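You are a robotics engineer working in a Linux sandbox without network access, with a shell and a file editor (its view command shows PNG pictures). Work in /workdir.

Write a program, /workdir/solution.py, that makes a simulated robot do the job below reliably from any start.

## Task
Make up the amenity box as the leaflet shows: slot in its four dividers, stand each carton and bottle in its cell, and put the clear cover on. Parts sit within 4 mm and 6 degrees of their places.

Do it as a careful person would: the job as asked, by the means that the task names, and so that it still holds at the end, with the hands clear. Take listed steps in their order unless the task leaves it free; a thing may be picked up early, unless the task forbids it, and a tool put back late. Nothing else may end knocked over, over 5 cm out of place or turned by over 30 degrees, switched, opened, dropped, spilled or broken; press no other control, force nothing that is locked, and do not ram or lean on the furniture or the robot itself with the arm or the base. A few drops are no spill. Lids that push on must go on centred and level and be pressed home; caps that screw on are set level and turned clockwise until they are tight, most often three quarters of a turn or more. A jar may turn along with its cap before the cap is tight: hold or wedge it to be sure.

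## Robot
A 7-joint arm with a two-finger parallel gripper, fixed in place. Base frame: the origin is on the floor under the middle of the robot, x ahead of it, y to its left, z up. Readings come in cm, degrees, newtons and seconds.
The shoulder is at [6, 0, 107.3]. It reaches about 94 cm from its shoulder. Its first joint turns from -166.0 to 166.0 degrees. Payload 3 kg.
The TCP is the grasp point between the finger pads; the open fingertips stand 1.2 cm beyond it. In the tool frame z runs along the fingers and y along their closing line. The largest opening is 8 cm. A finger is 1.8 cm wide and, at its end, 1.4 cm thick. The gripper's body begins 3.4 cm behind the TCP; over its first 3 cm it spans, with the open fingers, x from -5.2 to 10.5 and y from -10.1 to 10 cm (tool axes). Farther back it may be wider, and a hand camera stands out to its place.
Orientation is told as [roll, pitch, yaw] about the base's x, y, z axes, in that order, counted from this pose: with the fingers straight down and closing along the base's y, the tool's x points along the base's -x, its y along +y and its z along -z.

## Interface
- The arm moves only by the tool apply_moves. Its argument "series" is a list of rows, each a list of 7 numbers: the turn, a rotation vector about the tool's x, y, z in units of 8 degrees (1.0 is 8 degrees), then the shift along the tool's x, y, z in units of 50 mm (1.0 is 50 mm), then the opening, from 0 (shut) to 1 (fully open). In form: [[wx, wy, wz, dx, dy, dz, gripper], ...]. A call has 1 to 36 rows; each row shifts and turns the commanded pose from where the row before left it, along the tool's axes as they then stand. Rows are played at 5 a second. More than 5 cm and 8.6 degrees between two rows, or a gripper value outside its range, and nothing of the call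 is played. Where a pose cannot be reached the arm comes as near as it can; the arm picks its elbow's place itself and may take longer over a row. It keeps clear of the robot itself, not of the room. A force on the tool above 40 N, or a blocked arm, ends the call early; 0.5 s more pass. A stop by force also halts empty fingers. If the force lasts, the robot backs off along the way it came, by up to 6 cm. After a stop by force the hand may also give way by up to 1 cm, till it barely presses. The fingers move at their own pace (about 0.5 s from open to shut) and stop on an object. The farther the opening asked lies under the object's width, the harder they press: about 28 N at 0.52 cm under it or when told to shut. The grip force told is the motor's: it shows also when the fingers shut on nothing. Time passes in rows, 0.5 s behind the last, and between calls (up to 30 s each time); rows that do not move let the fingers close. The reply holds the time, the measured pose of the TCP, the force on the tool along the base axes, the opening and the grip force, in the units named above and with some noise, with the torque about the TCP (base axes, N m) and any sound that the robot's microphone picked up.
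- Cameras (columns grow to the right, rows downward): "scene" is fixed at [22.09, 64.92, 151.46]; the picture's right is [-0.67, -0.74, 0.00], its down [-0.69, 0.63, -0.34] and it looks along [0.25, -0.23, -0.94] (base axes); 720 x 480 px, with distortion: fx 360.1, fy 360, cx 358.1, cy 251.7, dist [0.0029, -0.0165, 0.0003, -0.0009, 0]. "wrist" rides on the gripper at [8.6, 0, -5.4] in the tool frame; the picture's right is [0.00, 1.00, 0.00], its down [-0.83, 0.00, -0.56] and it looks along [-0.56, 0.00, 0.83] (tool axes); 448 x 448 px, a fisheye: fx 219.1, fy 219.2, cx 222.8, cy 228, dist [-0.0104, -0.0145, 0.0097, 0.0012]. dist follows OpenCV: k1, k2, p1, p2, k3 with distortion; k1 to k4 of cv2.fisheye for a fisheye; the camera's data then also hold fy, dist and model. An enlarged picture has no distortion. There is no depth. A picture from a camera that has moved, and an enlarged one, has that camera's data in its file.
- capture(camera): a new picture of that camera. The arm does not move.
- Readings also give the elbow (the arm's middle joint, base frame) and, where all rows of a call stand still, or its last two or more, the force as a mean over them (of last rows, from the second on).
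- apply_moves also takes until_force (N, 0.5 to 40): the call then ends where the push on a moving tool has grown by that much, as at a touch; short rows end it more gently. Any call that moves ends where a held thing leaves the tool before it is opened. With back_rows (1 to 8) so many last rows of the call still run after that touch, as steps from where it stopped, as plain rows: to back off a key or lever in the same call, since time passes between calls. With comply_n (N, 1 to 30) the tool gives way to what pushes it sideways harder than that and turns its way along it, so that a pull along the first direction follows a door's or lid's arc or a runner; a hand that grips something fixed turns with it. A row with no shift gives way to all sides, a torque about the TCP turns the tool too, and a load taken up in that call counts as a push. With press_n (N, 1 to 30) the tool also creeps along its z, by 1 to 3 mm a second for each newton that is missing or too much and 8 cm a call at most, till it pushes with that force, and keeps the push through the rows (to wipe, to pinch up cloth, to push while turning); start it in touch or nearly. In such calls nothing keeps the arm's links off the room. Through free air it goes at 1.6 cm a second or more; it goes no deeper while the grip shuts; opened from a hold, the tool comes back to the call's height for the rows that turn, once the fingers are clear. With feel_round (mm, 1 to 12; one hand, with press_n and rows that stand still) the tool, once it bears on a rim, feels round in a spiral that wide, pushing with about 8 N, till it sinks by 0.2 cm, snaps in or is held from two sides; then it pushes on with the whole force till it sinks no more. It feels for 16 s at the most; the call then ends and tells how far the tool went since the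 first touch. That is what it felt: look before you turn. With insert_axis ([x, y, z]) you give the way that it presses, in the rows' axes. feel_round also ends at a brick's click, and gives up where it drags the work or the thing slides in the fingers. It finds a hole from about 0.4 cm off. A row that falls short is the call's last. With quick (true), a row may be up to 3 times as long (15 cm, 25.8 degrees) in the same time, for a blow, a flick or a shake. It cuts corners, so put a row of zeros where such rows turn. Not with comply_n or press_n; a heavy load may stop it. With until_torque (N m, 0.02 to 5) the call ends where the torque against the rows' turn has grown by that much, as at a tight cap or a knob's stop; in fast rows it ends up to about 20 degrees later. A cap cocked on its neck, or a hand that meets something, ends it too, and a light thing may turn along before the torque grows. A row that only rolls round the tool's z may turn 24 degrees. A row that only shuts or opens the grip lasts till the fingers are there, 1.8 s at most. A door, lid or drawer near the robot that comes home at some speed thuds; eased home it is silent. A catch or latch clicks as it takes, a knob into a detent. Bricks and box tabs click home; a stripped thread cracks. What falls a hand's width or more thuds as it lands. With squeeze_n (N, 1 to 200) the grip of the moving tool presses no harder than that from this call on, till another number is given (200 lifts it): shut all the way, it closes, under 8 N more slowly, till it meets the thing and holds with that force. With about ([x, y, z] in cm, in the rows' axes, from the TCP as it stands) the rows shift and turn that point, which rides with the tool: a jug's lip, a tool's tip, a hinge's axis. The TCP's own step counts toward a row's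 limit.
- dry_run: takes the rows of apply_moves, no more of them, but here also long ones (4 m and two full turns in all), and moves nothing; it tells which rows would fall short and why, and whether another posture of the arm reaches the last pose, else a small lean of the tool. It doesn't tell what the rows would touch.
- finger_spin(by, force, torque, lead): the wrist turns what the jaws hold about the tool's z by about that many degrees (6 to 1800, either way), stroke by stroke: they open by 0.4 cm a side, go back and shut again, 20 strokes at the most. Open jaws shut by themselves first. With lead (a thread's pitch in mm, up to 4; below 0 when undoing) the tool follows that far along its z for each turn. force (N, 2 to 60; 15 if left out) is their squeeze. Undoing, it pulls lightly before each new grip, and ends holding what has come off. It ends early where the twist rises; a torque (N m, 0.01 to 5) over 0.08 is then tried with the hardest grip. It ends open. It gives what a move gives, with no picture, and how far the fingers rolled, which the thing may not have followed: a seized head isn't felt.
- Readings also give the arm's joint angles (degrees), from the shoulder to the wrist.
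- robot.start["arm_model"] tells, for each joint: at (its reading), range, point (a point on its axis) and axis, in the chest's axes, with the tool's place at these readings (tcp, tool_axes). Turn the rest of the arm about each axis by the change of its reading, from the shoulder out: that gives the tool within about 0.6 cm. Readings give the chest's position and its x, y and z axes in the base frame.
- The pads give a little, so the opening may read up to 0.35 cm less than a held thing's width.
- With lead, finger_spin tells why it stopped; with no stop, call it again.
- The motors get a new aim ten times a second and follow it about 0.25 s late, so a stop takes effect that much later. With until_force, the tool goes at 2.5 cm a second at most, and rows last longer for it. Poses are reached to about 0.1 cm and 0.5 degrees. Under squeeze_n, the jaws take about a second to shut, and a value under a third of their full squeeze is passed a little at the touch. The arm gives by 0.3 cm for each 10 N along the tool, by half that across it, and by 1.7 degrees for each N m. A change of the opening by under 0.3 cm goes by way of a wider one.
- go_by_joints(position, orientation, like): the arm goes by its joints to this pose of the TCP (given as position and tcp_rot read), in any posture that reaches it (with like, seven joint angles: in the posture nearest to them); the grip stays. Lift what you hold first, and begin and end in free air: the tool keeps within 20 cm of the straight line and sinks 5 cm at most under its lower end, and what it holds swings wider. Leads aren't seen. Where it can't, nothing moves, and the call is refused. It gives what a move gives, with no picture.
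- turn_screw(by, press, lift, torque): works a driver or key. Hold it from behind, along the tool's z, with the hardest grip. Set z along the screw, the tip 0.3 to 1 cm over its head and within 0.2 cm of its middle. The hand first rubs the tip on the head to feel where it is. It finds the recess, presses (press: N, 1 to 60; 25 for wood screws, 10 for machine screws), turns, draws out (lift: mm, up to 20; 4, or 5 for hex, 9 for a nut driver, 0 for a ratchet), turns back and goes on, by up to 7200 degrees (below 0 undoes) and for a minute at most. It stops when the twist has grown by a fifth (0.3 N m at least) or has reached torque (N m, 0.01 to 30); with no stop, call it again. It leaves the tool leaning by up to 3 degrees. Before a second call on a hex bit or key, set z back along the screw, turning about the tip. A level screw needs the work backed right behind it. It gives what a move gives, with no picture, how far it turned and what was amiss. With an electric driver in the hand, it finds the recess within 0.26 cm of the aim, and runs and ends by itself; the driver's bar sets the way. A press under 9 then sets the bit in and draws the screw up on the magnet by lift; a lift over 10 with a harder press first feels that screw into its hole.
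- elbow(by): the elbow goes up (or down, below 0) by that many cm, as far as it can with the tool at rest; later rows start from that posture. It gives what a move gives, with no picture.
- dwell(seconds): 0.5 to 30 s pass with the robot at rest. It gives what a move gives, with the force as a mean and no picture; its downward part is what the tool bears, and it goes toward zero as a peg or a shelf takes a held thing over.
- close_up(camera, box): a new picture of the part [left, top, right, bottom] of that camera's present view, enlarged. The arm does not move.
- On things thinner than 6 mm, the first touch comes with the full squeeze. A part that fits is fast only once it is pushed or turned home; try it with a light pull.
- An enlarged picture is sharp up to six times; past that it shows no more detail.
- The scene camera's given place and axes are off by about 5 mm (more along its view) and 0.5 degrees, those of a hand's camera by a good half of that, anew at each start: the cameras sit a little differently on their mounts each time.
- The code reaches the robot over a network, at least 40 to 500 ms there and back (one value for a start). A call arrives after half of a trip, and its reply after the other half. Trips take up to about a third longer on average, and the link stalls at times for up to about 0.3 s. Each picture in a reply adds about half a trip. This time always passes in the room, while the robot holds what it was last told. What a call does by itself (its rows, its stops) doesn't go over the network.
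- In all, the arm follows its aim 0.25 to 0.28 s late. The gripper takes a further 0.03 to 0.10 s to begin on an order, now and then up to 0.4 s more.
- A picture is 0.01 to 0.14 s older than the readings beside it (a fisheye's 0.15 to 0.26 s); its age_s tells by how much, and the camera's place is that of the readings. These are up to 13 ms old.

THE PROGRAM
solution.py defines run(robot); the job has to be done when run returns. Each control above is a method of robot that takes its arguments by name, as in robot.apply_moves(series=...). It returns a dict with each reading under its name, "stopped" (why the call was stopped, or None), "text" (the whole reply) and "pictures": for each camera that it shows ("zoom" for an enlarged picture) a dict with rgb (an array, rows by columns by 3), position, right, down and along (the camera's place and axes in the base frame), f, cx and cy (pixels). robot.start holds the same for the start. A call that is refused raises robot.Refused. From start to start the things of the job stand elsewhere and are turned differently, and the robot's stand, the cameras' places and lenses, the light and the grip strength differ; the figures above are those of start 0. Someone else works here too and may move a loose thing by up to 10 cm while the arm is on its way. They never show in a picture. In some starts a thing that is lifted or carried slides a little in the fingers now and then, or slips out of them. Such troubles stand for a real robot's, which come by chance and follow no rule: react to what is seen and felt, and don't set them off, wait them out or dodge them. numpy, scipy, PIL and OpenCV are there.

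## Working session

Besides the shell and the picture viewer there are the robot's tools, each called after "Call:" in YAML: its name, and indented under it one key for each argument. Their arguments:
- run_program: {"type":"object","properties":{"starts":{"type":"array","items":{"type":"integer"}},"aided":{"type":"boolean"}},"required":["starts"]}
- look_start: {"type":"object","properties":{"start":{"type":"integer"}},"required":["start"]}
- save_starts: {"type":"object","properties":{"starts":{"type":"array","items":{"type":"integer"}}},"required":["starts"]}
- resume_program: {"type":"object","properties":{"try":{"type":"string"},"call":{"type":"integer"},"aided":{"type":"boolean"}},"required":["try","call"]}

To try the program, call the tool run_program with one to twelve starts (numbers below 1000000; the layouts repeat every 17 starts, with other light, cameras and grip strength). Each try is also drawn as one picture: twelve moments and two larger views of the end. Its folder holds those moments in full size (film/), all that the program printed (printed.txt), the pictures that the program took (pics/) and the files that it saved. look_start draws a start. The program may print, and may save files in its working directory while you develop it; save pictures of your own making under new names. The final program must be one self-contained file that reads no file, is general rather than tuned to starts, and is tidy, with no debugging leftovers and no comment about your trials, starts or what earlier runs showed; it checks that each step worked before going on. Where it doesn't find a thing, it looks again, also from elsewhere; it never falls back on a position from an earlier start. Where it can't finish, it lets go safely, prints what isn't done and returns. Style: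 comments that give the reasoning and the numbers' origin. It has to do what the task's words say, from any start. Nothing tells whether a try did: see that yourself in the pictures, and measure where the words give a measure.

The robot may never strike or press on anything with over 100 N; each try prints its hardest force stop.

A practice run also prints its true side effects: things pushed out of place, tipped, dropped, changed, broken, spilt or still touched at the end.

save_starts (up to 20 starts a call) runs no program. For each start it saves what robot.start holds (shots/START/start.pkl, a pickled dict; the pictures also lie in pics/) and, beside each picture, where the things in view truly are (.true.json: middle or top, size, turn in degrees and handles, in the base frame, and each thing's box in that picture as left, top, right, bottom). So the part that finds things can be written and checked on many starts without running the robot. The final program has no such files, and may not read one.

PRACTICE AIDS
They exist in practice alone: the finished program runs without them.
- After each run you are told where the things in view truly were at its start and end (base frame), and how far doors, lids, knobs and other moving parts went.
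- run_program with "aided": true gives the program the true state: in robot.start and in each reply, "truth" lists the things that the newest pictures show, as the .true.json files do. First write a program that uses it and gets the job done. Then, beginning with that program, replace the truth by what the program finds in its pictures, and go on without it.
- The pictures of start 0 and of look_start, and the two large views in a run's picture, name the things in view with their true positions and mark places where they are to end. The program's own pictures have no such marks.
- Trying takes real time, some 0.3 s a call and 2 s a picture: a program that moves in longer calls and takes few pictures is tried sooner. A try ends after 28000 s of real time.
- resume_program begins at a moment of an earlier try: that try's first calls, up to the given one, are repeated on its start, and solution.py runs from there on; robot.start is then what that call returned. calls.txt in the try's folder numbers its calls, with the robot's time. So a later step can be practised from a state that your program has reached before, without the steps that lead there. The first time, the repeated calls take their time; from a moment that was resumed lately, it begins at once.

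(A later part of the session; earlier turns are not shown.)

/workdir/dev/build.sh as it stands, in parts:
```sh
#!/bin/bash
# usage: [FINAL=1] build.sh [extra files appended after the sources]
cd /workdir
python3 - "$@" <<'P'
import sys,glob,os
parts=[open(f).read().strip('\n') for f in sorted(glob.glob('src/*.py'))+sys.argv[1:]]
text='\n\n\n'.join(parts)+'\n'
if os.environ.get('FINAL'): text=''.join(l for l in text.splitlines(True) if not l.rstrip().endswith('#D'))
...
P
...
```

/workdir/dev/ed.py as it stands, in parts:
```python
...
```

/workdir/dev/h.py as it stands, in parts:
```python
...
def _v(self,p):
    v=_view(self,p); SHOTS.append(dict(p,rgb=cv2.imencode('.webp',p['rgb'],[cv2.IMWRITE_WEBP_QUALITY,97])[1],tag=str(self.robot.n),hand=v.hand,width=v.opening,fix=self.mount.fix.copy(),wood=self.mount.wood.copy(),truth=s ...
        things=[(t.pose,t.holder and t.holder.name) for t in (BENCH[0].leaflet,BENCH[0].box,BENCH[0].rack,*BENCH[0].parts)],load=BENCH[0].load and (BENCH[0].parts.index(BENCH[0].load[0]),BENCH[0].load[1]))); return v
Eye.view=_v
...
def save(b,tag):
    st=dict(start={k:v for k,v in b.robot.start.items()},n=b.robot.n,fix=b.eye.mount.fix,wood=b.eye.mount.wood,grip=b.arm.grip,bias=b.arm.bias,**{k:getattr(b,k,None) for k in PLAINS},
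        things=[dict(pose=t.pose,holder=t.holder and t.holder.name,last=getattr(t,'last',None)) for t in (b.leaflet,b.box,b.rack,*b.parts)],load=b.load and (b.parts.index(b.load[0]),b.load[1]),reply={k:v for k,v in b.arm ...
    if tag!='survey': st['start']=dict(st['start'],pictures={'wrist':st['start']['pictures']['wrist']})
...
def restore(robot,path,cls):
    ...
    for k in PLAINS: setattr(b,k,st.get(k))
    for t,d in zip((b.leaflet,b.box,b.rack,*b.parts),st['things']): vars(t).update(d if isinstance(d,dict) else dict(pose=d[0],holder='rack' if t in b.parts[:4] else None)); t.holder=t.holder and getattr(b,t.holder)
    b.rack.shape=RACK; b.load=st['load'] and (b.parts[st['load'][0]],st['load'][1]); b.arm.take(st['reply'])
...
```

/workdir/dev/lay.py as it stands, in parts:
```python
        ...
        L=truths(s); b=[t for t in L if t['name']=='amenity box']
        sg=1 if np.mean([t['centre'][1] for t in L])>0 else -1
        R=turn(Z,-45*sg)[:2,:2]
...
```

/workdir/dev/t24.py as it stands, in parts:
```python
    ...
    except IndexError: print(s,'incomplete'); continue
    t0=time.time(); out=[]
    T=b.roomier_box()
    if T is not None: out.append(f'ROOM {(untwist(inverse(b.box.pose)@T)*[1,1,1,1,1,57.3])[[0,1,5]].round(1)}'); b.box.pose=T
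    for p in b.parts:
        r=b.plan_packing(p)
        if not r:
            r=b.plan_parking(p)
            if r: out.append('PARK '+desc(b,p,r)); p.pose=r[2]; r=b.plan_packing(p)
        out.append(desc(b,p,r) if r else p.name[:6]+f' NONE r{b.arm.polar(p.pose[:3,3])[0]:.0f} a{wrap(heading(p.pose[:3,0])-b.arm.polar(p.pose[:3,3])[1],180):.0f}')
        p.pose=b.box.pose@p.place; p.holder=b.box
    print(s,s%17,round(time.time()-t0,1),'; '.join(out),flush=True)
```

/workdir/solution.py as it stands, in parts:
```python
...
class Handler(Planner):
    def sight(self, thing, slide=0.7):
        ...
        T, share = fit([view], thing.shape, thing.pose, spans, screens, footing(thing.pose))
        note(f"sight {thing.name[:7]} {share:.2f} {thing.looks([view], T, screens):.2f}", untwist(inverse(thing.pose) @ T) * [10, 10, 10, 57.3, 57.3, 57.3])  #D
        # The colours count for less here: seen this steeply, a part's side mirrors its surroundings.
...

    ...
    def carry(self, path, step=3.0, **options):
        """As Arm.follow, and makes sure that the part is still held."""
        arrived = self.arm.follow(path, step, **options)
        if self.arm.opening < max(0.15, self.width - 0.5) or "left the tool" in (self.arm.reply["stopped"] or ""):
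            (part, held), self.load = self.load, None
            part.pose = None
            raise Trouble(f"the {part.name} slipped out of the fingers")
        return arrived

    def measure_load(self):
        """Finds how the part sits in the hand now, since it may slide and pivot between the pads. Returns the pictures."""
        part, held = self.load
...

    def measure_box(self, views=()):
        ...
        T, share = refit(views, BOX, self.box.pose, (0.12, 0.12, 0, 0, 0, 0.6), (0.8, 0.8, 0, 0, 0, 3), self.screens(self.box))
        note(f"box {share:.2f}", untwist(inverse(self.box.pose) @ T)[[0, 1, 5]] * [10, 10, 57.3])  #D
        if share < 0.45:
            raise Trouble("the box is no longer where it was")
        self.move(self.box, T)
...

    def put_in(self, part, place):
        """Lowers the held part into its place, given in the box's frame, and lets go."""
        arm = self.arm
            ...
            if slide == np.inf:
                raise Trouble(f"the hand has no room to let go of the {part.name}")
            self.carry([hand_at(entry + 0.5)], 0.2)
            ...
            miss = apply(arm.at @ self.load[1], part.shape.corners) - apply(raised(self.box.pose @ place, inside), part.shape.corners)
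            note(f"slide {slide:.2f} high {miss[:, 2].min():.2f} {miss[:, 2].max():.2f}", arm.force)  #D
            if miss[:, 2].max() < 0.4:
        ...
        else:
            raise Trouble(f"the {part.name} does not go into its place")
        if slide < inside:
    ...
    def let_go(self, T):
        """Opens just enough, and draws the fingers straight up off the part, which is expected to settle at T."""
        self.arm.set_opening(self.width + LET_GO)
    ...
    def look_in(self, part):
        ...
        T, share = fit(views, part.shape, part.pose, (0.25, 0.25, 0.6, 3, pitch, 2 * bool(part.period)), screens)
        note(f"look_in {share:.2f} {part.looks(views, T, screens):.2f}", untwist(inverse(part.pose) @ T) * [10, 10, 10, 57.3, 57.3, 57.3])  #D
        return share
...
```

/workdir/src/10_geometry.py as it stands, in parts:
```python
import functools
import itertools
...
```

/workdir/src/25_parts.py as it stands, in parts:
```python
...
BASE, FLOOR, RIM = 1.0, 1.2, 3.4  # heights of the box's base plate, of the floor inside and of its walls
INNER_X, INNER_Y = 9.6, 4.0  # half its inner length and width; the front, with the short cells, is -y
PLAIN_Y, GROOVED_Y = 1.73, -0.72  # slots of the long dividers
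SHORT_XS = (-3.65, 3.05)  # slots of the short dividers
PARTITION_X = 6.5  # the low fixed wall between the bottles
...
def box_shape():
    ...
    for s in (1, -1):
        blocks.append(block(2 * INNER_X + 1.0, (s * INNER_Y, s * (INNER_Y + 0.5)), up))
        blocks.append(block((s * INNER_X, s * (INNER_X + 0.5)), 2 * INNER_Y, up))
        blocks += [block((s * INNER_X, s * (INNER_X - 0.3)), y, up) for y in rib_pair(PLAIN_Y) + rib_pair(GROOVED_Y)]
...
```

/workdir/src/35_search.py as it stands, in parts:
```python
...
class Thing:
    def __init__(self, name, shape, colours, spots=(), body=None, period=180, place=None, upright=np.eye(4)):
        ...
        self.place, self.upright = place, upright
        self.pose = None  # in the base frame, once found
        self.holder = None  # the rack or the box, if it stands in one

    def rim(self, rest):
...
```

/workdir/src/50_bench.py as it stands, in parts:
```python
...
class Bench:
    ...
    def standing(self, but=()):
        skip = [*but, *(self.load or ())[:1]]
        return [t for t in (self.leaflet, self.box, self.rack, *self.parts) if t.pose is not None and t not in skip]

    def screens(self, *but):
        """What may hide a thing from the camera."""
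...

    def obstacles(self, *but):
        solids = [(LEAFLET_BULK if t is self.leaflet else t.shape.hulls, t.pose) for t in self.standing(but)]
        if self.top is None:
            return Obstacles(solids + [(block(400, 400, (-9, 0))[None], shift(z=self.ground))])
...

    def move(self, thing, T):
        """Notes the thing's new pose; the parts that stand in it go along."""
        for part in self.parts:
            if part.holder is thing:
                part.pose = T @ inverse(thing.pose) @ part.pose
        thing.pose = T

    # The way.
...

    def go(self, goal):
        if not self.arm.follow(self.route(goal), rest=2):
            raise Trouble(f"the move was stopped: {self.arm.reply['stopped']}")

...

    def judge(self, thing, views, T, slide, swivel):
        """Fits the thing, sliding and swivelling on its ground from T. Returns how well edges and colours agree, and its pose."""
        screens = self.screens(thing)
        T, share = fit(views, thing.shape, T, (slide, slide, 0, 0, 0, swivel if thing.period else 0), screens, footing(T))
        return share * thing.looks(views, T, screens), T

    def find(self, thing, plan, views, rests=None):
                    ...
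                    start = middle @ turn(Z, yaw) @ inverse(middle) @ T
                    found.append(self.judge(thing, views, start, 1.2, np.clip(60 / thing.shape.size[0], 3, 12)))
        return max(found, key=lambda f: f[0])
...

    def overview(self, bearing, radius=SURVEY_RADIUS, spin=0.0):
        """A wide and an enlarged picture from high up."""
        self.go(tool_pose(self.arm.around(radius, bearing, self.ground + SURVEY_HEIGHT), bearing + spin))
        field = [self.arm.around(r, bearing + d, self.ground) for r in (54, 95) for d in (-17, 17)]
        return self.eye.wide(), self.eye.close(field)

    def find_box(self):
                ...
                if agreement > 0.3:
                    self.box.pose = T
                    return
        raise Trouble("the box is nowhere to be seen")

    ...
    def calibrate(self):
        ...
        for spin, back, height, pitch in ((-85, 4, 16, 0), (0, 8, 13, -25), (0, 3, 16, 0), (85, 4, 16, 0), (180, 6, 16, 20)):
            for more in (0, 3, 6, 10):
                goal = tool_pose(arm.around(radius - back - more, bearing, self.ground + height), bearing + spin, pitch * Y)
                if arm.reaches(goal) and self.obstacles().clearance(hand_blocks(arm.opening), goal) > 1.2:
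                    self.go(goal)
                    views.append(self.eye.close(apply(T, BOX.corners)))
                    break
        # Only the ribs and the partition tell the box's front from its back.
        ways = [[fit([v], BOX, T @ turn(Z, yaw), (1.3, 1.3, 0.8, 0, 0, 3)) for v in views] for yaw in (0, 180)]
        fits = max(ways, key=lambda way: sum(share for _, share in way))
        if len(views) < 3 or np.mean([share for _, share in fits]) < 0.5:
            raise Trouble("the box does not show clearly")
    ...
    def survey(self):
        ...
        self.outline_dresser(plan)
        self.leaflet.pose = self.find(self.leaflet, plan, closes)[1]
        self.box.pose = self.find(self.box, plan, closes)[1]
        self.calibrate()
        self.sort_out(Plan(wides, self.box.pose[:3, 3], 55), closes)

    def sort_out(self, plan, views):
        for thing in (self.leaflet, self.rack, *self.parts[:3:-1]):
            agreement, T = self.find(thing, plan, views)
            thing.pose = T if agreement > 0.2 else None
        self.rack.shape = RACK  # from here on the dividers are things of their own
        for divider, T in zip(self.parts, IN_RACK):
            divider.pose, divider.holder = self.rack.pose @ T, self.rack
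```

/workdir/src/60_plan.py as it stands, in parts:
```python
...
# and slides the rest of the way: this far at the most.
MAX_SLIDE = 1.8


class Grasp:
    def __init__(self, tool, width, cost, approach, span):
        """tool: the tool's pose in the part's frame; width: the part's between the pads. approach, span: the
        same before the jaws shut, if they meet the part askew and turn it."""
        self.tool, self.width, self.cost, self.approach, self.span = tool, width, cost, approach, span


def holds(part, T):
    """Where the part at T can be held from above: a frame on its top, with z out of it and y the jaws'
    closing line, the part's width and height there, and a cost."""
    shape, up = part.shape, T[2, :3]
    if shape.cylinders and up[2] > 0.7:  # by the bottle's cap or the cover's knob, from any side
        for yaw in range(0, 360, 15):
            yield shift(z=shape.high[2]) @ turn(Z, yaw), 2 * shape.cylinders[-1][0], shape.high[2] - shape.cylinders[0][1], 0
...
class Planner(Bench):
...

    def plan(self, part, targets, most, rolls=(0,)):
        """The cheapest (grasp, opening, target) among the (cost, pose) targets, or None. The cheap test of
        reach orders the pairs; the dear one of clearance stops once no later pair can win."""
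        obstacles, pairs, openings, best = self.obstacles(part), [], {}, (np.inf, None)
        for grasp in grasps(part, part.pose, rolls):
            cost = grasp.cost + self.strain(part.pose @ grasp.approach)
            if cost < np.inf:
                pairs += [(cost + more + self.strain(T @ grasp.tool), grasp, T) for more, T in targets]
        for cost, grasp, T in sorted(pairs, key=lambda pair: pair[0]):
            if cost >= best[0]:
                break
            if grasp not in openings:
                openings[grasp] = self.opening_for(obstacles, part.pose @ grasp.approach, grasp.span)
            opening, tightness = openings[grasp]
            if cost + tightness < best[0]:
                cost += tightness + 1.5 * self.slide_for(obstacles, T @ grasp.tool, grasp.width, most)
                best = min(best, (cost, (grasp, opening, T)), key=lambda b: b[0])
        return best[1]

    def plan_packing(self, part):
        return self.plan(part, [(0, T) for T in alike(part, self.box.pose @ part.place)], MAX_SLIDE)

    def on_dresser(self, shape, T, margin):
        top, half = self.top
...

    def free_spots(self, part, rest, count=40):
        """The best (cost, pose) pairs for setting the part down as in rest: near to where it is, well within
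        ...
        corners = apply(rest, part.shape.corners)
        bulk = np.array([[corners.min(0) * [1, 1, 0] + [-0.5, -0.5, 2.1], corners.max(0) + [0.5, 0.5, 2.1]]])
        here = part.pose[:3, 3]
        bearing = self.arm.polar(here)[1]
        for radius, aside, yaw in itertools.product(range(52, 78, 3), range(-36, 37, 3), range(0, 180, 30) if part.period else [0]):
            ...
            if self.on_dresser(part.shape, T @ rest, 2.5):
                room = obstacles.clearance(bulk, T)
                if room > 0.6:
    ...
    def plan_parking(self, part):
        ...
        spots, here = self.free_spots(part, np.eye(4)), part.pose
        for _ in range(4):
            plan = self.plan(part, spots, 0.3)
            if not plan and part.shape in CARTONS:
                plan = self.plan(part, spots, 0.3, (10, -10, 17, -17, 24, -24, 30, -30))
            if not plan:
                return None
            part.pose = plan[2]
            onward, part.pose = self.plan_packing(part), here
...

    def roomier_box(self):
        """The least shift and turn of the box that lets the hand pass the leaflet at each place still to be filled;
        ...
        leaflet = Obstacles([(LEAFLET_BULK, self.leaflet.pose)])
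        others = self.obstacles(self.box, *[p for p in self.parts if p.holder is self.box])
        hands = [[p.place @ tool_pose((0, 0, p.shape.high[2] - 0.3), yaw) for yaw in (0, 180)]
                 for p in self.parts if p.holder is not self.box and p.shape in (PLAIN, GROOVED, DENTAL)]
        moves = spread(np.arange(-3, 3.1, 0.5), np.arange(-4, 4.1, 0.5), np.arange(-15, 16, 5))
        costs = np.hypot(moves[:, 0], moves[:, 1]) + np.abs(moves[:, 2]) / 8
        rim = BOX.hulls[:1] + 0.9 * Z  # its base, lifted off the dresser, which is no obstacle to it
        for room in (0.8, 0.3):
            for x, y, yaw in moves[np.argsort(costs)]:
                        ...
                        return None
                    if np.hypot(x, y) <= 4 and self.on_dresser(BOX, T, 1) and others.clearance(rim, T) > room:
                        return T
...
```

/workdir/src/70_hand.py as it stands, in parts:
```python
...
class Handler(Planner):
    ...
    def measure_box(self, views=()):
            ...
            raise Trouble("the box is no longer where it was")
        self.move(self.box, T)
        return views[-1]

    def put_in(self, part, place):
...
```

```bash
cd /workdir/dev && python3 - <<'P'
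from ed import sub
s=open('/workdir/src/60_plan.py').read()
a=s.index('    def plan(self, part, targets'); b=s.index('    def plan_packing')
s=s[:a]+'''    def plan(self, part, targets, most, rolls=(0,)):
        """The cheapest (grasp, opening, target) for the (cost, pose) targets, which come cheapest first, or None.
        The costs only add up, so a pair is dropped as soon as it cannot win."""
        obstacles, best, least = self.obstacles(part), None, np.inf
        for grasp in sorted(grasps(part, part.pose, rolls), key=lambda g: g.cost) if targets else ():
            if grasp.cost + targets[0][0] >= least:
                break
            taking = grasp.cost + self.strain(part.pose @ grasp.approach)
            if taking + targets[0][0] >= least:
                continue
            opening, tightness = self.opening_for(obstacles, part.pose @ grasp.approach, grasp.span)
            for more, T in targets:
                cost = taking + tightness + more
                if cost >= least:
                    break
                cost += self.strain(T @ grasp.tool)
                if cost < least:
                    cost += 1.5 * self.slide_for(obstacles, T @ grasp.tool, grasp.width, most)
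                if cost < least:
                    best, least = (grasp, opening, T), cost
        return best

'''+s[b:]
open('/workdir/src/60_plan.py','w').write(s)
P
cat > t25.py <<'P'
from t24 import *
b=tbench(1); p=b.parts[4]
if b.arm.polar(p.pose[:3,3])[0]<85: p=b.parts[5]
ob=b.obstacles(p); L=[]
for g in grasps(p,p.pose,(10,-10,17,-17,24,-24,30,-30,36,-36)):
    A=p.pose@g.approach
    if b.arm.stretch(A)<71.6 and b.arm.stretch(raised(A,8))<71.6: L.append((g.cost,g.tool[0,3],yaw_and_lean(g.tool)[1][1],gap(g.tool,g.approach)[1],b.arm.stretch(A),b.arm.spin(A),A[2,2],b.room(ob,A,g.span+.7),b.room(Obstacles([(block(400, 400, (-9, 0))[None], shift(z=80))]),A,g.span+.7)))
print(np.array(sorted(L))[:24].round(1))
P
python3 t25.py; timeout 500 python3 t24.py 3 6 46
```

```text
[[ 11.   -7.8   0.   30.   71.2 -71.3  -0.9  -2.2   1. ]
 [ 11.4  -4.5   0.   36.   71.4 -69.2  -0.8  -1.6   0.4]
 [ 11.6  -6.  -10.   30.   71.1 -72.8  -0.9  -2.7   0.8]
 [ 11.9  -6.    0.   36.   70.8 -70.1  -0.8  -1.6   0.4]
 [ 12.   -7.8 -20.   24.   71.3 -75.6  -0.9  -4.6   1. ]
 [ 12.   -7.8   0.   30.   71.  -71.2  -0.9  -2.    1.4]
 [ 12.2  -3.  -10.   36.   71.3 -71.6  -0.8  -1.5  -0.1]
 [ 12.2  -7.8 -10.   30.   70.5 -73.9  -0.9  -3.4   0.8]
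 [ 12.4  -4.5 -20.   30.   71.2 -74.7  -0.8  -4.1   0.3]
 [ 12.4  -4.5   0.   36.   71.2 -69.2  -0.8  -1.5   0.8]
 [ 12.5  -7.8   0.   36.   70.2 -71.2  -0.8  -1.7   0.4]
 [ 12.6  -4.5 -10.   36.   70.7 -72.5  -0.8  -2.4  -0.1]
 [ 12.9  -6.  -20.   30.   70.8 -75.6  -0.8  -4.3   0.3]
 [ 12.9  -6.    0.   36.   70.6 -70.1  -0.8  -1.5   0.8]
 [ 12.9  -1.5 -20.   36.   71.5 -74.   -0.8  -1.6  -0.7]
 [ 12.9  -1.5  20.   36.   71.5 106.   -0.8  -1.6  -0.7]
 [ 13.   -7.8   0.   30.   71.2 108.7  -0.9  -0.8   1. ]
 [ 13.2  -6.  -10.   36.   70.2 -73.4  -0.8  -2.5  -0.1]
 [ 13.4  -4.5   0.   36.   71.4 110.8  -0.8  -1.6   0.4]
 [ 13.4  -3.  -20.   36.   71.  -74.9  -0.8  -2.5  -0.7]
 [ 13.5  -7.8 -32.   24.   71.3 -78.2  -0.8  -4.9   0.1]
 [ 13.5  -7.8 -20.   30.   70.2 -76.7  -0.8  -4.7   0.3]
 [ 13.5  -7.8   0.   36.   70.  -71.2  -0.8  -1.5   0.8]
 [ 13.6  -6.   10.   30.   71.1 107.2  -0.9  -0.8   0.8]]
3 3 6.9 plain  x-6; groove; left s; right ; blue d d0.9; green  x-3 d1.6; shower d1.2; PARK sewing ROLL10; sewing d1.2; left b; right ; cover p-10
6 6 5.4 plain ; groove; left s; right ; blue d d0.9; PARK green  ROLL17; green  d1.6; shower d1.2; sewing d1.2; left b; right ; cover p-10
46 12 7.3 plain ; groove; left s; right ; blue d d0.9; PARK green  x8 p20 ROLL10 d0.3; green  d1.6; shower d1.1; sewing d1.2; left b; right ; cover
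```

```bash
cd /workdir/dev && python3 - <<'P'
from ed import sub
sub('src/35_search.py',
'''        self.pose = None  # in the base frame, once found
        self.holder = None  # the rack or the box, if it stands in one
''','''        self.pose, self.lost = None, True  # where it was last seen, in the base frame, and whether that is in doubt
        self.holder = None  # the rack or the box, if it stands in one
        self.packed = False

    def rests(self):
        """The ways it can lie on level ground: upright, and for a part that can fall over, on its side or end."""
        if self.place is None or self.shape is COVER:
            return [self.upright]
        tilts = [np.eye(4), turn(X, 90)] + [turn(X, -90)] * (self.shape is GROOVED) + [turn(Y, 90)] * (self.period and self.shape.size[0] < 10)
        low = self.shape.blocks[0] if len(self.shape.blocks) else (self.shape.low, self.shape.high)
        rests = [T @ shift(*-np.mean(low, 0)) for T in tilts]
        return [shift(z=-apply(T, self.shape.corners)[:, 2].min()) @ T for T in rests]

    def swivel(self, T, sway):
        """The turn about the vertical (degrees) that moves its ends by about sway cm, if a turn shows at T."""
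        round_and_upright = not self.period and abs(T[2, 2]) > 0.7
        return 0.0 if round_and_upright else float(np.clip(50 * sway / self.shape.size.max(), 1, 12))
''')
sub('src/50_bench.py',
'''        return [t for t in (self.leaflet, self.box, self.rack, *self.parts) if t.pose is not None and t not in skip]
''','''        return [t for t in (self.leaflet, self.box, self.rack, *self.parts)
                if not (t.lost or t in skip or t.holder and t.holder.lost)]
''',
'''    def move(self, thing, T):
        """Notes the thing's new pose; the parts that stand in it go along."""
        for part in self.parts:
            if part.holder is thing:
                part.pose = T @ inverse(thing.pose) @ part.pose
        thing.pose = T
''','''    def contents(self, thing, T):
        """The parts that stand in the thing, and their poses if it is at T."""
        return [(p, T @ inverse(thing.pose) @ p.pose) for p in self.parts if p.holder is thing]

    def move(self, thing, T):
        """Notes the thing's new pose; the parts that stand in it go along."""
        for part, moved in self.contents(thing, T):
            part.pose = moved
        thing.pose, thing.lost = T, False
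''',
'''    def judge(self, thing, views, T, slide, swivel):
        """Fits the thing, sliding and swivelling on its ground from T. Returns how well edges and colours agree, and its pose."""
        screens = self.screens(thing)
        T, share = fit(views, thing.shape, T, (slide, slide, 0, 0, 0, swivel if thing.period else 0), screens, footing(T))
''','''    def judge(self, thing, views, T, slide=1.2):
        """Fits the thing, sliding and swivelling on its ground from T. Returns how well edges and colours agree, and its pose."""
        screens = self.screens(thing) + [(p.shape, moved) for p, moved in self.contents(thing, T)]
        T, share = fit(views, thing.shape, T, (slide, slide, 0, 0, 0, thing.swivel(T, slide)), screens, footing(T))
''',
'''                    found.append(self.judge(thing, views, start, 1.2, np.clip(60 / thing.shape.size[0], 3, 12)))''',
'''                    found.append(self.judge(thing, views, start))''',
'''    def overview(self, bearing, radius=SURVEY_RADIUS, spin=0.0):
        """A wide and an enlarged picture from high up."""
        self.go(tool_pose(self.arm.around(radius, bearing, self.ground + SURVEY_HEIGHT), bearing + spin))
        field = [self.arm.around(r, bearing + d, self.ground) for r in (54, 95) for d in (-17, 17)]
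        return self.eye.wide(), self.eye.close(field)
''','''    def overview(self, bearing):
        """A wide and an enlarged picture from high up."""
        self.go(tool_pose(self.arm.around(SURVEY_RADIUS, bearing, self.ground + SURVEY_HEIGHT), bearing))
        field = [self.arm.around(r, bearing + d, self.ground) for r in (54, 95) for d in (-17, 17)]
        return self.eye.wide(), self.eye.close(field)
''',
'''                    self.box.pose = T
                    return
''','''                    self.move(self.box, T)
                    return
''',
'''        self.leaflet.pose = self.find(self.leaflet, plan, closes)[1]
        self.box.pose = self.find(self.box, plan, closes)[1]
        self.calibrate()
        self.sort_out(Plan(wides, self.box.pose[:3, 3], 55), closes)

    def sort_out(self, plan, views):
        for thing in (self.leaflet, self.rack, *self.parts[:3:-1]):
            agreement, T = self.find(thing, plan, views)
            thing.pose = T if agreement > 0.2 else None
        self.rack.shape = RACK  # from here on the dividers are things of their own
        for divider, T in zip(self.parts, IN_RACK):
            divider.pose, divider.holder = self.rack.pose @ T, self.rack
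''','''        if not (self.spot(self.leaflet, plan, closes) and self.spot(self.box, plan, closes)):
            raise Trouble("the leaflet or the box does not show")
        self.calibrate()
        plan = Plan(wides, self.box.pose[:3, 3], 55)  # again, with the camera's true place and the dresser's height
        for thing in (self.leaflet, self.rack, *self.parts[:3:-1]):
            self.spot(thing, plan, closes)

    def spot(self, thing, plan, views, rests=None):
        """Notes where the thing is, if it shows well enough."""
        agreement, T = self.find(thing, plan, views, rests)
        note(f"spot {thing.name[:7]} {agreement:.2f}", T is not None and (T[:3, 3], T[2, :3].round(2))) if rests or agreement < 0.35 else 0  #D
        if agreement < 0.2:
            return False
        if thing.place is None and thing.pose is not None:  # the box and the rack look much the same from either end
            T = min(T, T @ turn(Z, 180), key=lambda way: gap(way, thing.pose)[1])
        self.move(thing, T)
        if thing.shape is FULL_RACK:  # from here on the dividers are things of their own
            thing.shape = RACK
            for divider, place in zip(self.parts, IN_RACK):
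                divider.pose, divider.holder, divider.lost = T @ place, thing, False
        return True

    def search(self, thing):
        """Looks for a thing that is not where it was: from three sides round there, then over the whole dresser."""
        arm, views = self.arm, []
        if thing.pose is not None:
            centre = np.r_[apply(thing.pose, thing.shape.middle)[:2], self.ground]
            radius, bearing = arm.polar(centre)
            for aside, back, spin in ((0, 8, 0), (12, 12, -25), (-12, 12, 25)):
                spot = arm.around(np.clip(radius - back, 45, 68), bearing + aside, self.ground + 26)
                self.go(self.clear_of_things(tool_pose(spot, bearing + spin)))
                views.append(self.eye.close(centre + circle(12 + thing.shape.size.max() / 3, 0)))
            if self.spot(thing, Plan(views, centre, 18), views, thing.rests()):
                return
        centre = self.box.pose[:3, 3]
        wides, closes = zip(*[self.overview(arm.polar(centre)[1] + d) for d in (-45, -27, -9, 9, 27, 45)])
        if not self.spot(thing, Plan(wides, centre, 65), closes, thing.rests()):
            raise Trouble(f"the {thing.name} is nowhere to be seen")
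''',
'''    def go(self, goal):''','''    def clear_of_things(self, T):
        """A pose for a look, drawn in toward the robot as far as it takes to stay clear of the leaflet."""
        obstacles, inward = self.obstacles(), -unit((T[:3, 3] - self.arm.shoulder)[:2])
        options = [shift(*(pull * inward)) @ T for pull in range(0, 25, 3)]
        return next((P for P in options if self.arm.reaches(P) and obstacles.clearance(hand_blocks(FULL_OPENING), P) > 1.2), options[-1])

    def go(self, goal):''',
'''            for more in (0, 3, 6, 10):
                goal = tool_pose(arm.around(radius - back - more, bearing, self.ground + height), bearing + spin, pitch * Y)
                if arm.reaches(goal) and self.obstacles().clearance(hand_blocks(arm.opening), goal) > 1.2:
                    self.go(goal)
                    views.append(self.eye.close(apply(T, BOX.corners)))
                    break
''','''            self.go(self.clear_of_things(tool_pose(arm.around(radius - back, bearing, self.ground + height), bearing + spin, pitch * Y)))
            views.append(self.eye.close(apply(T, BOX.corners)))
''',
'''if len(views) < 3 or np.mean(''','''if np.mean(''')

s=open('/workdir/src/60_plan.py').read()
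a=s.index('    def free_spots'); b=s.index('    def roomier_box')
s=s[:a]+'''    def free_spots(self, part, rest, reserved=(), count=40):
        """The best (cost, pose) pairs for setting the part down as in rest: near to where it is, well within
        the arm's reach, and with room round it for the fingers. reserved: more solids to stay clear of."""
        obstacles, spots = self.obstacles(part, more=reserved), []
        rest = shift(*-apply(rest, part.shape.middle)[:2]) @ rest
        corners = apply(rest, part.shape.corners)
        bulk = np.array([[corners.min(0) * [1, 1, 0] + [-0.5, -0.5, 2.1], corners.max(0) + [0.5, 0.5, 2.1]]])
        low = np.array([[corners.min(0) + [-0.5, -0.5, 0], corners.max(0) + [0.5, 0.5, 0]]])
        here = part.pose[:3, 3]
        bearing = self.arm.polar(here)[1]
        for radius, aside, yaw in itertools.product(range(52, 78, 3), range(-36, 37, 3), range(0, 180, 30) if part.period else [0]):
            T = pose(self.arm.around(radius, bearing + aside, self.ground)) @ turn(Z, bearing + yaw)
            if self.on_dresser(part.shape, T @ rest, 2.5):
                room = obstacles.clearance(low, T)
                if room > 0.6:
                    spots.append((np.linalg.norm(T[:3, 3] - here) / 10 + 3 * (obstacles.ENOUGH - room), T))
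        turns = range(0, 360, 180 if part.period else 45)
        return [(cost, T @ turn(Z, yaw) @ rest) for cost, T in sorted(spots, key=lambda spot: spot[0])[:count] for yaw in turns]

    def plan_parking(self, part, reserved=()):
        """A move to a free spot, from which the part can then be packed."""
        spots = self.free_spots(part, np.eye(4), reserved)
        for _ in range(4):
            plan = self.plan(part, spots, 0.3)
            if not plan and part.shape in CARTONS:
                plan = self.plan(part, spots, 0.3, ROLLS)
            if not plan:
                return None
            with supposing([part], pose=plan[2]):
                if self.plan_packing(part):
                    return plan
            spots = [(cost, T) for cost, T in spots if gap(T, plan[2])[0] > 5]
        return None

    def plan_clearing(self, part):
        """Another loose part that keeps the hand from this one, and a move that takes it out of the way."""
        loose = [p for p in self.standing([part]) if p in self.parts and not p.holder]
        with supposing(loose, lost=True):
            plan = self.plan_packing(part) or self.plan_parking(part)
        if plan:
            grasp, opening, T = plan
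            hands = [(hand_blocks(opening), raised(H, z)) for H in (part.pose @ grasp.approach, T @ grasp.tool) for z in (0, 3)]
            room = Obstacles(hands).clearance
            for other in sorted(loose, key=lambda p: room(p.shape.hulls, p.pose)):
                move = room(other.shape.hulls, other.pose) < 0.5 and self.plan_parking(other, hands)
                if move:
                    return other, move
        return None

'''+s[b:]
s=s.replace('''        bulk = np.array([[corners.min(0) * [1, 1, 0] + [-0.5, -0.5, 2.1], corners.max(0) + [0.5, 0.5, 2.1]]])
        low = np.array([[corners.min(0) + [-0.5, -0.5, 0], corners.max(0) + [0.5, 0.5, 0]]])
''','''        bulk = np.array([[corners.min(0) - 0.5, corners.max(0) + 0.5]])
''').replace("obstacles.clearance(low, T)","obstacles.clearance(bulk, T)").replace(
"obstacles, spots = self.obstacles(part, more=reserved), []","obstacles, spots = Obstacles([*self.solids(part), *reserved]), []")
s=s.replace('''MAX_SLIDE = 1.8
''','''MAX_SLIDE = 1.8
ROLLS = (10, -10, 17, -17, 24, -24, 30, -30)


@contextlib.contextmanager
def supposing(things, **state):
    """Changes what is known of the things while a plan is tried out."""
    before = [dict(vars(t)) for t in things]
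    for thing in things:
        vars(thing).update(state)
    try:
        yield
    finally:
        for thing, was in zip(things, before):
            vars(thing).update(was)
''')
s=s.replace('''        others = self.obstacles(self.box, *[p for p in self.parts if p.holder is self.box])
''','''        others = Obstacles(self.solids(self.box, *[p for p in self.parts if p.holder is self.box]))
''').replace('''        rim = BOX.hulls[:1] + 0.9 * Z  # its base, lifted off the dresser, which is no obstacle to it
''','').replace("others.clearance(rim, T)","others.clearance(BOX.hulls[:1], T)").replace("if p.holder is not self.box and p.shape","if not p.packed and p.shape")
open('/workdir/src/60_plan.py','w').write(s)
sub('src/10_geometry.py','import functools','import contextlib\nimport functools')
sub('src/50_bench.py','''    def obstacles(self, *but):
        solids = [(LEAFLET_BULK if t is self.leaflet else t.shape.hulls, t.pose) for t in self.standing(but)]
''','''    def solids(self, *but):
        return [(LEAFLET_BULK if t is self.leaflet else t.shape.hulls, t.pose) for t in self.standing(but)]

    def obstacles(self, *but):
        """The things, the dresser and the wall."""
        solids = self.solids(*but)
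''')
sub('dev/t24.py',"    t0=time.time(); out=[]\n","    t0=time.time(); out=[]\n    for t in (b.leaflet,b.box,b.rack,*b.parts): t.lost=False\n",
"""        if not r:
            r=b.plan_parking(p)
            if r: out.append('PARK '+desc(b,p,r)); p.pose=r[2]; r=b.plan_packing(p)
""","""        for _ in range(4):
            if r: break
            q,r=p,b.plan_parking(p)
            if not r: q,r=b.plan_clearing(p) or (p,None)
            if not r: break
            out.append(f'PARK({gap(q.pose,r[2])[0]:.0f}) '+desc(b,q,r)); q.pose=r[2]; r=b.plan_packing(p)
""","p.holder=b.box\n","p.holder=b.box; p.packed=True\n")
P
timeout 500 python3 t24.py 1 3 46 50 36
```

```text
1 1 4.7 plain  x3; groove; left s; right ; blue d NONE r91 a-67; green  x-2 d1.6; shower x2 p-20 d1.5; sewing d1.2; left b; right ; cover
3 3 4.9 plain  x-6; groove; left s; right ; blue d d0.9; green  x-3 d1.6; shower d1.2; PARK(7) sewing ROLL10; sewing d1.2; left b; right ; cover p-10
46 12 4.6 plain ; groove; left s; right ; blue d d0.9; PARK(16) green  x8 p20 ROLL10 d0.3; green  d1.6; shower d1.1; sewing d1.2; left b; right ; cover
50 16 3.4 plain  x-6; groove; left s; right ; blue d d0.9; green  d1.6; PARK(10) shower x-2 p-32 ROLL10; shower d1.2; sewing d1.2; left b; right ; cover p-10
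36 2 5.5 ROOM [-0.  -2.5  5. ]; plain ; groove; left s; right ; blue d d0.4; green  d1.6; shower d1.2; sewing d1.2; left b; right ; cover
```

```bash
cd /workdir/dev && cat > t25.py <<'P'
from t24 import *
b=tbench(1); p=b.parts[4]
for t in (b.leaflet,b.box,b.rack,*b.parts): t.lost=False
for q in b.parts[:4]: q.pose=b.box.pose@q.place; q.holder=b.box; q.packed=True
loose = [q for q in b.standing([p]) if q in b.parts and not q.holder]
with supposing(loose,lost=True):
    sp=b.free_spots(p,np.eye(4)); print(len(sp),[round(c,1) for c,_ in sp[::10]],[round(b.arm.polar(T[:3,3])[0]) for c,T in sp[::10]])
    ob=b.obstacles(p); L=[]
    for g in grasps(p,p.pose,ROLLS):
        A=p.pose@g.approach
        if b.strain(A)<99: L.append((g.cost,g.tool[0,3],yaw_and_lean(g.tool)[1][1],gap(g.tool,g.approach)[1],b.arm.stretch(A),b.arm.spin(A),b.opening_for(ob,A,g.span)[1],min(b.strain(T@g.tool) for _,T in sp),min(b.slide_for(ob,T@g.tool,g.width,.3) for _,T in sp)))
    print(np.array(sorted(L))[:24].round(1))
    print(b.plan(p,sp,.3,ROLLS))
print(apply(inverse(b.top[0]),[p.pose[:3,3],b.leaflet.pose[:3,3]]))
P
python3 t25.py
```

```text
80 [np.float64(1.5), np.float64(1.5), np.float64(1.6), np.float64(1.6), np.float64(1.7), np.float64(1.7), np.float64(1.8), np.float64(1.9)] [76, 76, 76, 76, 76, 76, 73, 73]
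[[ 12.2  -7.8 -10.   30.   70.5 -73.9   inf   0.    0. ]
 [ 12.9  -6.  -20.   30.   70.8 -75.6   inf   0.    0. ]
 [ 13.5  -7.8 -20.   30.   70.2 -76.7   inf   0.    0. ]
 [ 14.2  -7.8  10.   30.   70.5 106.1   inf   0.    0. ]
 [ 14.4  -6.  -32.   30.   70.8 -78.9   inf   0.    0. ]
 [ 14.9  -6.   20.   30.   70.8 104.4   inf   0.    0. ]
 [ 15.   -7.8 -32.   30.   70.3 -80.    inf   0.    0. ]
 [ 15.5  -7.8  20.   30.   70.2 103.3   inf   0.    0. ]
 [ 16.4  -6.   32.   30.   70.8 101.1   inf   0.    0. ]
 [ 16.6  -7.8 -45.   30.   70.9 -83.9   inf   0.    inf]
 [ 17.   -7.8  32.   30.   70.3 100.    inf   0.    0. ]
 [ 18.6  -7.8  45.   30.   70.9  96.1   inf   0.    0. ]]
None
[[29.951 12.89   0.   ]
 [-6.324  8.586  0.   ]]
```

```bash
cd /workdir && cat > src/70_hand.py <<'P'
# ----------------------------------------------------------------------------------------------
# Handling one part: taking it, carrying it, lowering it into its place.
# ----------------------------------------------------------------------------------------------

# Cartons keep their shape up to 18 N and stay dented after 30; the bottles get the same care.
SOFT, SOFT_GRIP, FIRM_GRIP = (*CARTONS, BOTTLE), 12, 28
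TOUCH = 4  # N: just over the noise of the force reading, and enough for a slot's lead-in to steer a part
PRESS_HOME = 12  # N


class Handler(Planner):
    width = 0.0  # of what is held, between the pads

    def sight(self, thing, slide=0.7):
        """Looks closely from where the hand is, and notes the thing's pose; or that it is no longer about where it was."""
        if thing.holder:
            self.sight(thing.holder)
        view, screens = self.eye.close(apply(thing.pose, thing.shape.corners)), self.screens(thing)
        swivel = thing.swivel(thing.pose, slide)
        spans = (slide, 0.15, 0, 6, 0, swivel / 2) if thing.holder else (slide, slide, 0, 0, 0, swivel)  # it can lean in a clip
        T, share = fit([view], thing.shape, thing.pose, spans, screens, footing(thing.pose))
        note(f"sight {thing.name[:7]} {share:.2f} {thing.looks([view], T, screens):.2f}", untwist(inverse(thing.pose) @ T) * [10, 10, 10, 57.3, 57.3, 57.3])  #D
        # The colours count for less here: seen this steeply, a part's side mirrors its surroundings.
        if share < 0.5 or thing.looks([view], T, screens) < 0.12:
            thing.lost = True
            raise Trouble(f"the {thing.name} is no longer where it was")
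        if thing.holder:  # the jaws will set it straight again
            T = T @ turn(X, -np.degrees(untwist(inverse(thing.pose) @ T)[3]))
        self.move(thing, T)

    def reach_for(self, thing, tool, opening):
        """Brings the open jaws to a pose given in the thing's frame, after a last look at it."""
        arm = self.arm
        arm.grip = opening / FULL_OPENING
        self.go(raised(thing.pose @ tool, HOVER))
        self.sight(thing)
        goal = thing.pose @ tool
        arm.follow([raised(goal, 2.5)] * 2)
        if not arm.follow([goal], step=0.4, rest=1, until_force=6):
            thing.lost = True
            raise Trouble(f"the hand touched something on its way to the {thing.name}")

    def shut_on(self, thing, width, force):
        arm, opening = self.arm, self.arm.opening
        arm.set_opening(0, squeeze_n=force)
        arm.play(arm.still(2))
        note(f"closed {arm.opening} of {width:.2f}")  #D
        if not max(0.15, width - 0.45) < arm.opening < width + 0.25:  # the pads give by up to 0.35
            arm.set_opening(opening)
            thing.lost = True
            raise Trouble(f"the jaws did not shut on the {thing.name}")
        self.width = width

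    def pick(self, part, grasp, opening):
        arm = self.arm
        self.reach_for(part, grasp.approach, opening)
        # The pads centre the part between them and square it up; the rest of the landing's error stays.
        off = untwist(inverse(arm.at) @ part.pose @ grasp.approach) * [1, 0, 1, 0, 1, 0]
        self.shut_on(part, grasp.width, SOFT_GRIP if part.shape in SOFT else FIRM_GRIP)
        self.load, part.holder, part.packed = (part, twist(off) @ inverse(grasp.tool)), None, False
        self.carry([raised(arm.at, 1.2)], 0.4)  # slowly out of a clip or slot
        self.carry(self.route(arm.at)[:1])

    def carry(self, path, step=3.0, **options):
        """As Arm.follow, and makes sure that the part is still held."""
        arrived = self.arm.follow(path, step, **options)
        if self.arm.opening < max(0.15, self.width - 0.5) or "left the tool" in (self.arm.reply["stopped"] or ""):
            (part, held), self.load = self.load, None
            part.pose, part.lost = self.arm.at @ held, True
            note("SLIP", part.name, part.pose[:3, 3] - self.ground * Z, self.arm.reply["clock"])  #D
            raise Trouble(f"the {part.name} slipped out of the fingers")
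        return arrived

    def bring(self, goal):
        if not self.carry(self.route(goal), rest=2):
            raise Trouble(f"the move was stopped: {self.arm.reply['stopped']}")

    def measure_load(self):
        """Finds how the part sits in the hand now, since it may slide and pivot between the pads. Returns the pictures."""
        part, held = self.load
        corners = apply(held, part.shape.corners)
        crops = [corners]
        if np.ptp(corners[:, 0]) > 12 > 3 * np.ptp(corners[:, 1]):  # seen edge on, its ends need enlarging one by one
            ends = corners[np.argsort(corners[:, 0])]
            crops = [np.r_[end, end + 3 * side * X + 1.5 * Y, end - 1.5 * Y] for end, side in ((ends[:4], 1), (ends[4:], -1))]
        views = [self.eye.close(apply(self.arm.at, np.r_[crop, crop + 0.8 * Z])) for crop in crops]
        hand, screens = views[0].hand, self.screens(part)
        down = unit(hand[:3, 1] * hand[2, 1] - Z)  # in the plane of the pads
        pivot = pose(hand[:3, 3], np.c_[np.cross(hand[:3, 1], down), hand[:3, 1], down])
        swivel = 6 if part.shape is COVER else 0.7 * bool(part.period)  # a round knob can spin in the jaws

        def trial(move, spans):
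            T, share = fit(views, part.shape, pivot @ move @ inverse(pivot) @ hand @ held, spans, screens, pivot)
            return share + 0.1 * part.looks(views, T, screens), T

        score, T = trial(np.eye(4), (0.15, 0.1, 0.1, 0.7, 1.5, min(swivel, 1.5)))
        # Its parallel edges give many near fits, so a slide is searched piecemeal, and has to fit clearly better.
        slid = max((trial(shift(z=z) @ turn(Y, pitch), (0.5, 0.05, 0.3, 0.5, 3, swivel))
                    for z in (-0.3, 0.15, 0.6, 1.05) for pitch in (-9, -4.5, 0, 4.5, 9)), key=lambda t: t[0])
        note(f"load {score:.2f} {slid[0]:.2f}", *[untwist(inverse(hand) @ P @ inverse(held)) * [10, 10, 10, 57.3, 57.3, 57.3] for P in (T, slid[1])[:1 + (slid[0] > score + 0.03)]])  #D
        if slid[0] > score + 0.05:
            score, T = slid
        if score > 0.4:
            self.load = part, inverse(hand) @ T
        return views

    def measure_box(self, views=()):
        views = [*views, self.eye.close(apply(self.box.pose, BOX.corners))]
        T, share = refit(views, BOX, self.box.pose, (0.12, 0.12, 0, 0, 0, 0.6), (0.8, 0.8, 0, 0, 0, 3), self.screens(self.box))
        note(f"box {share:.2f}", untwist(inverse(self.box.pose) @ T)[[0, 1, 5]] * [10, 10, 57.3])  #D
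        if share < 0.45:
            self.box.lost = True
            raise Trouble("the box is no longer where it was")
        self.move(self.box, T)
        return views[-1]

    def put_in(self, place):
        """Lowers the held part into its place, given in the box's frame, and lets go."""
        arm, part = self.arm, self.load[0]

        def hand_at(height):
            return raised(self.box.pose @ place, height) @ inverse(self.load[1])

        # Heights over its seat: where the part meets the box's walls, and where it first meets anything.
        walls = RIM - place[2, 3]
        top = max([RIM] + [apply(p.pose, p.shape.corners)[:, 2].max() - self.ground for p in self.parts if p.packed])
        over = top - place[2, 3]
        entry = walls if part.shape in (PLAIN, GROOVED) else over if part.shape is COVER else SHEET_HEIGHT
        self.bring(hand_at(over + 2.5))
        self.measure_box(self.measure_load())
        for attempt in range(4):
            self.carry([hand_at(over + 1.0)] * 2)
            self.carry([hand_at(entry + 0.8)], 0.4, rest=1, until_force=TOUCH)
            self.measure_box(self.measure_load())
            slide = self.slide_for(self.obstacles(), hand_at(0), self.width, MAX_SLIDE + 0.3)
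            if slide == np.inf:
                raise Trouble(f"the hand has no room to let go of the {part.name}")
            self.carry([hand_at(entry + 0.5)], 0.2)
            inside = max(slide, walls - 0.7)
            for _ in range(2):  # the slot's lead-in may push hard enough for one stop
                if self.carry([hand_at(inside)], 0.1, until_force=TOUCH):
                    break
                note("stop", arm.force, arm.reply["torque"])  #D
            self.measure_load()
            miss = apply(arm.at @ self.load[1], part.shape.corners) - apply(raised(self.box.pose @ place, inside), part.shape.corners)
            note(f"slide {slide:.2f} high {miss[:, 2].min():.2f} {miss[:, 2].max():.2f}", arm.force)  #D
            if miss[:, 2].max() < 0.4:
                break
        else:
            raise Trouble(f"the {part.name} does not go into its place")
        if slide < inside:
            self.carry([hand_at(slide or -0.15)], 0.2, until_force=TOUCH)
            note("end", (inverse(self.box.pose @ place) @ arm.at @ self.load[1])[:3, 3] * 10, arm.force)  #D
        if part.shape is COVER:
            self.carry([raised(arm.at, -0.6)], 0.1, until_force=PRESS_HOME - TOUCH)
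            note("pressed", (inverse(self.box.pose @ place) @ arm.at @ self.load[1])[:3, 3] * 10, arm.force)  #D
        part.holder = self.box
        self.let_go(self.box.pose @ place)

    def set_down(self, T):
        """Lowers the held part till it stands on the dresser at T, and lets go."""
        self.bring(raised(T, 2.5) @ inverse(self.load[1]))
        self.measure_load()
        goal = T @ inverse(self.load[1])
        self.carry([raised(goal, 1.0)], 0.4, rest=1, until_force=TOUCH)
        self.carry([raised(goal, -0.1)], 0.1, until_force=TOUCH)
        self.let_go(T)

    def let_go(self, T):
        """Opens just enough, and draws the fingers straight up off the part, which is expected to settle at T."""
        self.arm.set_opening(self.width + LET_GO)
        self.load[0].pose, self.load = T, None
        self.arm.follow([raised(self.arm.at, 2.5)], 0.8)

    def look_in(self, part):
        """Looks into the box from the robot's side, where heights show, and notes whether the part sits in its place."""
        radius, bearing = self.arm.polar(self.box.pose[:3, 3])
        self.go(self.clear_of_things(tool_pose(self.arm.around(radius - 5, bearing, self.ground + 15), bearing)))
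        views = [self.measure_box(), self.eye.close(apply(part.pose, part.shape.corners))]
        screens, pitch = self.screens(part), np.clip(60 / part.shape.size[0], 3, 6)
        T, share = fit(views, part.shape, part.pose, (0.25, 0.25, 0.6, 3, pitch, 2 * bool(part.period)), screens)
        miss = np.abs(apply(T, part.shape.corners) - apply(part.pose, part.shape.corners)).max(0)
        note(f"look_in {share:.2f} {part.looks(views, T, screens):.2f}", untwist(inverse(part.pose) @ T) * [10, 10, 10, 57.3, 57.3, 57.3], miss * 10)  #D
        part.packed = share > 0.55 and miss[2] < 0.3
        if not part.packed:
            part.holder, part.lost = None, True
            raise Trouble(f"the {part.name} does not sit in its place")

    def drag_box(self, goal, tool, opening):
        """Slides the box over the dresser by a wall."""
        arm = self.arm
        self.reach_for(self.box, tool, opening)
        self.shut_on(self.box, WALL, FIRM_GRIP)
        held = inverse(arm.at) @ self.box.pose
        arm.follow([goal @ inverse(held)], step=0.3, rest=1, until_force=12)
        T = arm.at @ held
        self.move(self.box, footing(raised(T, self.ground - T[2, 3])))
        arm.set_opening(WALL + LET_GO)
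        arm.follow([raised(arm.at, HOVER)], 0.8, rest=2)
        self.sight(self.box)
P
cat > src/80_main.py <<'P'
# ----------------------------------------------------------------------------------------------
# The job.
# ----------------------------------------------------------------------------------------------

MAX_STEPS = 16  # for one part: it takes one if all goes well, and about five to recover from a fall


class Packer(Handler):
    def advance(self, part):
        """Takes the next step toward having the part in its place, whatever state things are in."""
        doubtful = [t for t in (self.box, part.holder, part) if t and t.lost]
        if part.pose is None and part in self.parts[:len(IN_RACK)]:
            doubtful = [self.rack]
        if doubtful:
            self.search(doubtful[0])
        elif self.load:
            self.unload(part)
        elif part.holder is self.box:
            self.look_in(part)
        elif plan := self.plan_dragging():
            self.drag_box(*plan)
        elif plan := self.plan_packing(part):
            note("PACK", part.name, plan[0].tool[:3, 3], yaw_and_lean(plan[0].tool)[1], plan[1])  #D
            place = inverse(self.box.pose) @ plan[2]
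            self.pick(part, *plan[:2])
            self.put_in(place)
        else:
            plan = self.plan_parking(part)
            other, plan = (part, plan) if plan else self.plan_clearing(part) or (part, None)
            if not plan:
                raise Trouble(f"there is no way to take hold of the {part.name}")
            note("PARK", other.name, plan[0].tool[:3, 3], yaw_and_lean(plan[0].approach)[1], plan[1], plan[2][:3, 3])  #D
            self.pick(other, *plan[:2])
            self.set_down(plan[2])

    def unload(self, wanted):
        """After a setback with a part in the hand: packs it if the grasp still allows, else sets it down."""
        part, held = self.load
        part.pose, obstacles = self.arm.at @ held, self.obstacles()

        def cost(T, most):
            return self.strain(T @ inverse(held)) + self.slide_for(obstacles, T @ inverse(held), self.width, most)

        T = min(alike(part, self.box.pose @ part.place), key=lambda T: cost(T, MAX_SLIDE))
        if part is wanted and cost(T, MAX_SLIDE) < np.inf:
            self.put_in(inverse(self.box.pose) @ T)
        else:
            self.put_aside()

    def put_aside(self):
        part, held = self.load
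        part.pose, obstacles = self.arm.at @ held, self.obstacles()
        for rest in part.rests():
            for _, T in self.free_spots(part, rest):
                if self.strain(T @ inverse(held)) + self.slide_for(obstacles, T @ inverse(held), self.width, 0.5) < np.inf:
                    return self.set_down(T)
        raise Trouble(f"there is nowhere to set the {part.name} down")

    def pack(self, part):
        for _ in range(MAX_STEPS):
            try:
                self.advance(part)
            except (Trouble, self.robot.Refused) as trouble:
                print(f"{part.name}: {trouble}")
            if part.packed:
                return True
        return False
P
cd dev && python3 - <<'P'
from ed import sub
sub('src/25_parts.py','''INNER_X, INNER_Y = 9.6, 4.0  # half its inner length and width; the front, with the short cells, is -y
''','''INNER_X, INNER_Y = 9.6, 4.0  # half its inner length and width; the front, with the short cells, is -y
WALL = 0.5
''','block(2 * INNER_X + 1.0, (s * INNER_Y, s * (INNER_Y + 0.5)), up)','block(2 * (INNER_X + WALL), (s * INNER_Y, s * (INNER_Y + WALL)), up)','s * (INNER_X + 0.5)','s * (INNER_X + WALL)')
open('/workdir/src/60_plan.py','a').write('''
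    def plan_dragging(self):
        """If the box needs more room: where to, and the tool's pose on one of its long walls with the jaws' opening."""
        goal = self.roomier_box()
        if goal is None:
            return None
        obstacles = self.obstacles(self.box, *[p for p in self.parts if p.holder is self.box])
        inside = Obstacles([(p.shape.hulls, p.pose) for p in self.parts if p.holder is self.box] + [(BOX.hulls[:2], self.box.pose)])
        tools = [tool_pose((x, side * (INNER_Y + WALL / 2), RIM - 0.3), yaw)
                 for x in (0, -1.5, 1, -6.5, 4.8) for side in (-1, 1) for yaw in (0, 180)]  # clear of the ribs
        for opening in (WALL + 1.4, WALL + 0.7):
            for tool in sorted(tools, key=lambda tool: self.strain(self.box.pose @ tool) + abs(tool[0, 3]) / 3):
                if (all(self.strain(T @ tool) < np.inf and self.room(obstacles, T @ tool, opening) > 0.3 for T in (self.box.pose, goal))
                        and self.room(inside, self.box.pose @ tool, opening) > 0.2):
                    return goal, tool, opening
        return None
''')
sub('dev/h.py',"things=[(t.pose,t.holder and t.holder.name) for t in","things=[(None if t.lost else t.pose,t.holder and t.holder.name) for t in",
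"last=getattr(t,'last',None))","lost=t.lost,packed=t.packed)",
"t.holder=t.holder and getattr(b,t.holder)","t.lost=isinstance(d,dict) and d.get('lost',False); t.holder=t.holder and getattr(b,t.holder)")
open('/workdir/dev/e9.py','w').write('''MAX_STEPS=6
def run(robot):
    b=Packer(Counted(robot)); arm=b.arm
    try:
        b.survey(); save(b,'survey')
        for p in b.parts:
            ok=b.pack(p)
            print('==',p.name,ok,b.arm.reply['clock'],flush=True)
            if not ok and b.load: b.put_aside()
        b.overview(arm.polar(b.box.pose[:3,3])[1])
    except Trouble as e:
        print('TROUBLE',e); b.eye.wide()
    finally: dump()
''')
P
cd /workdir && dev/build.sh dev/h.py dev/e9.py && echo ok
```

```text
ok
```

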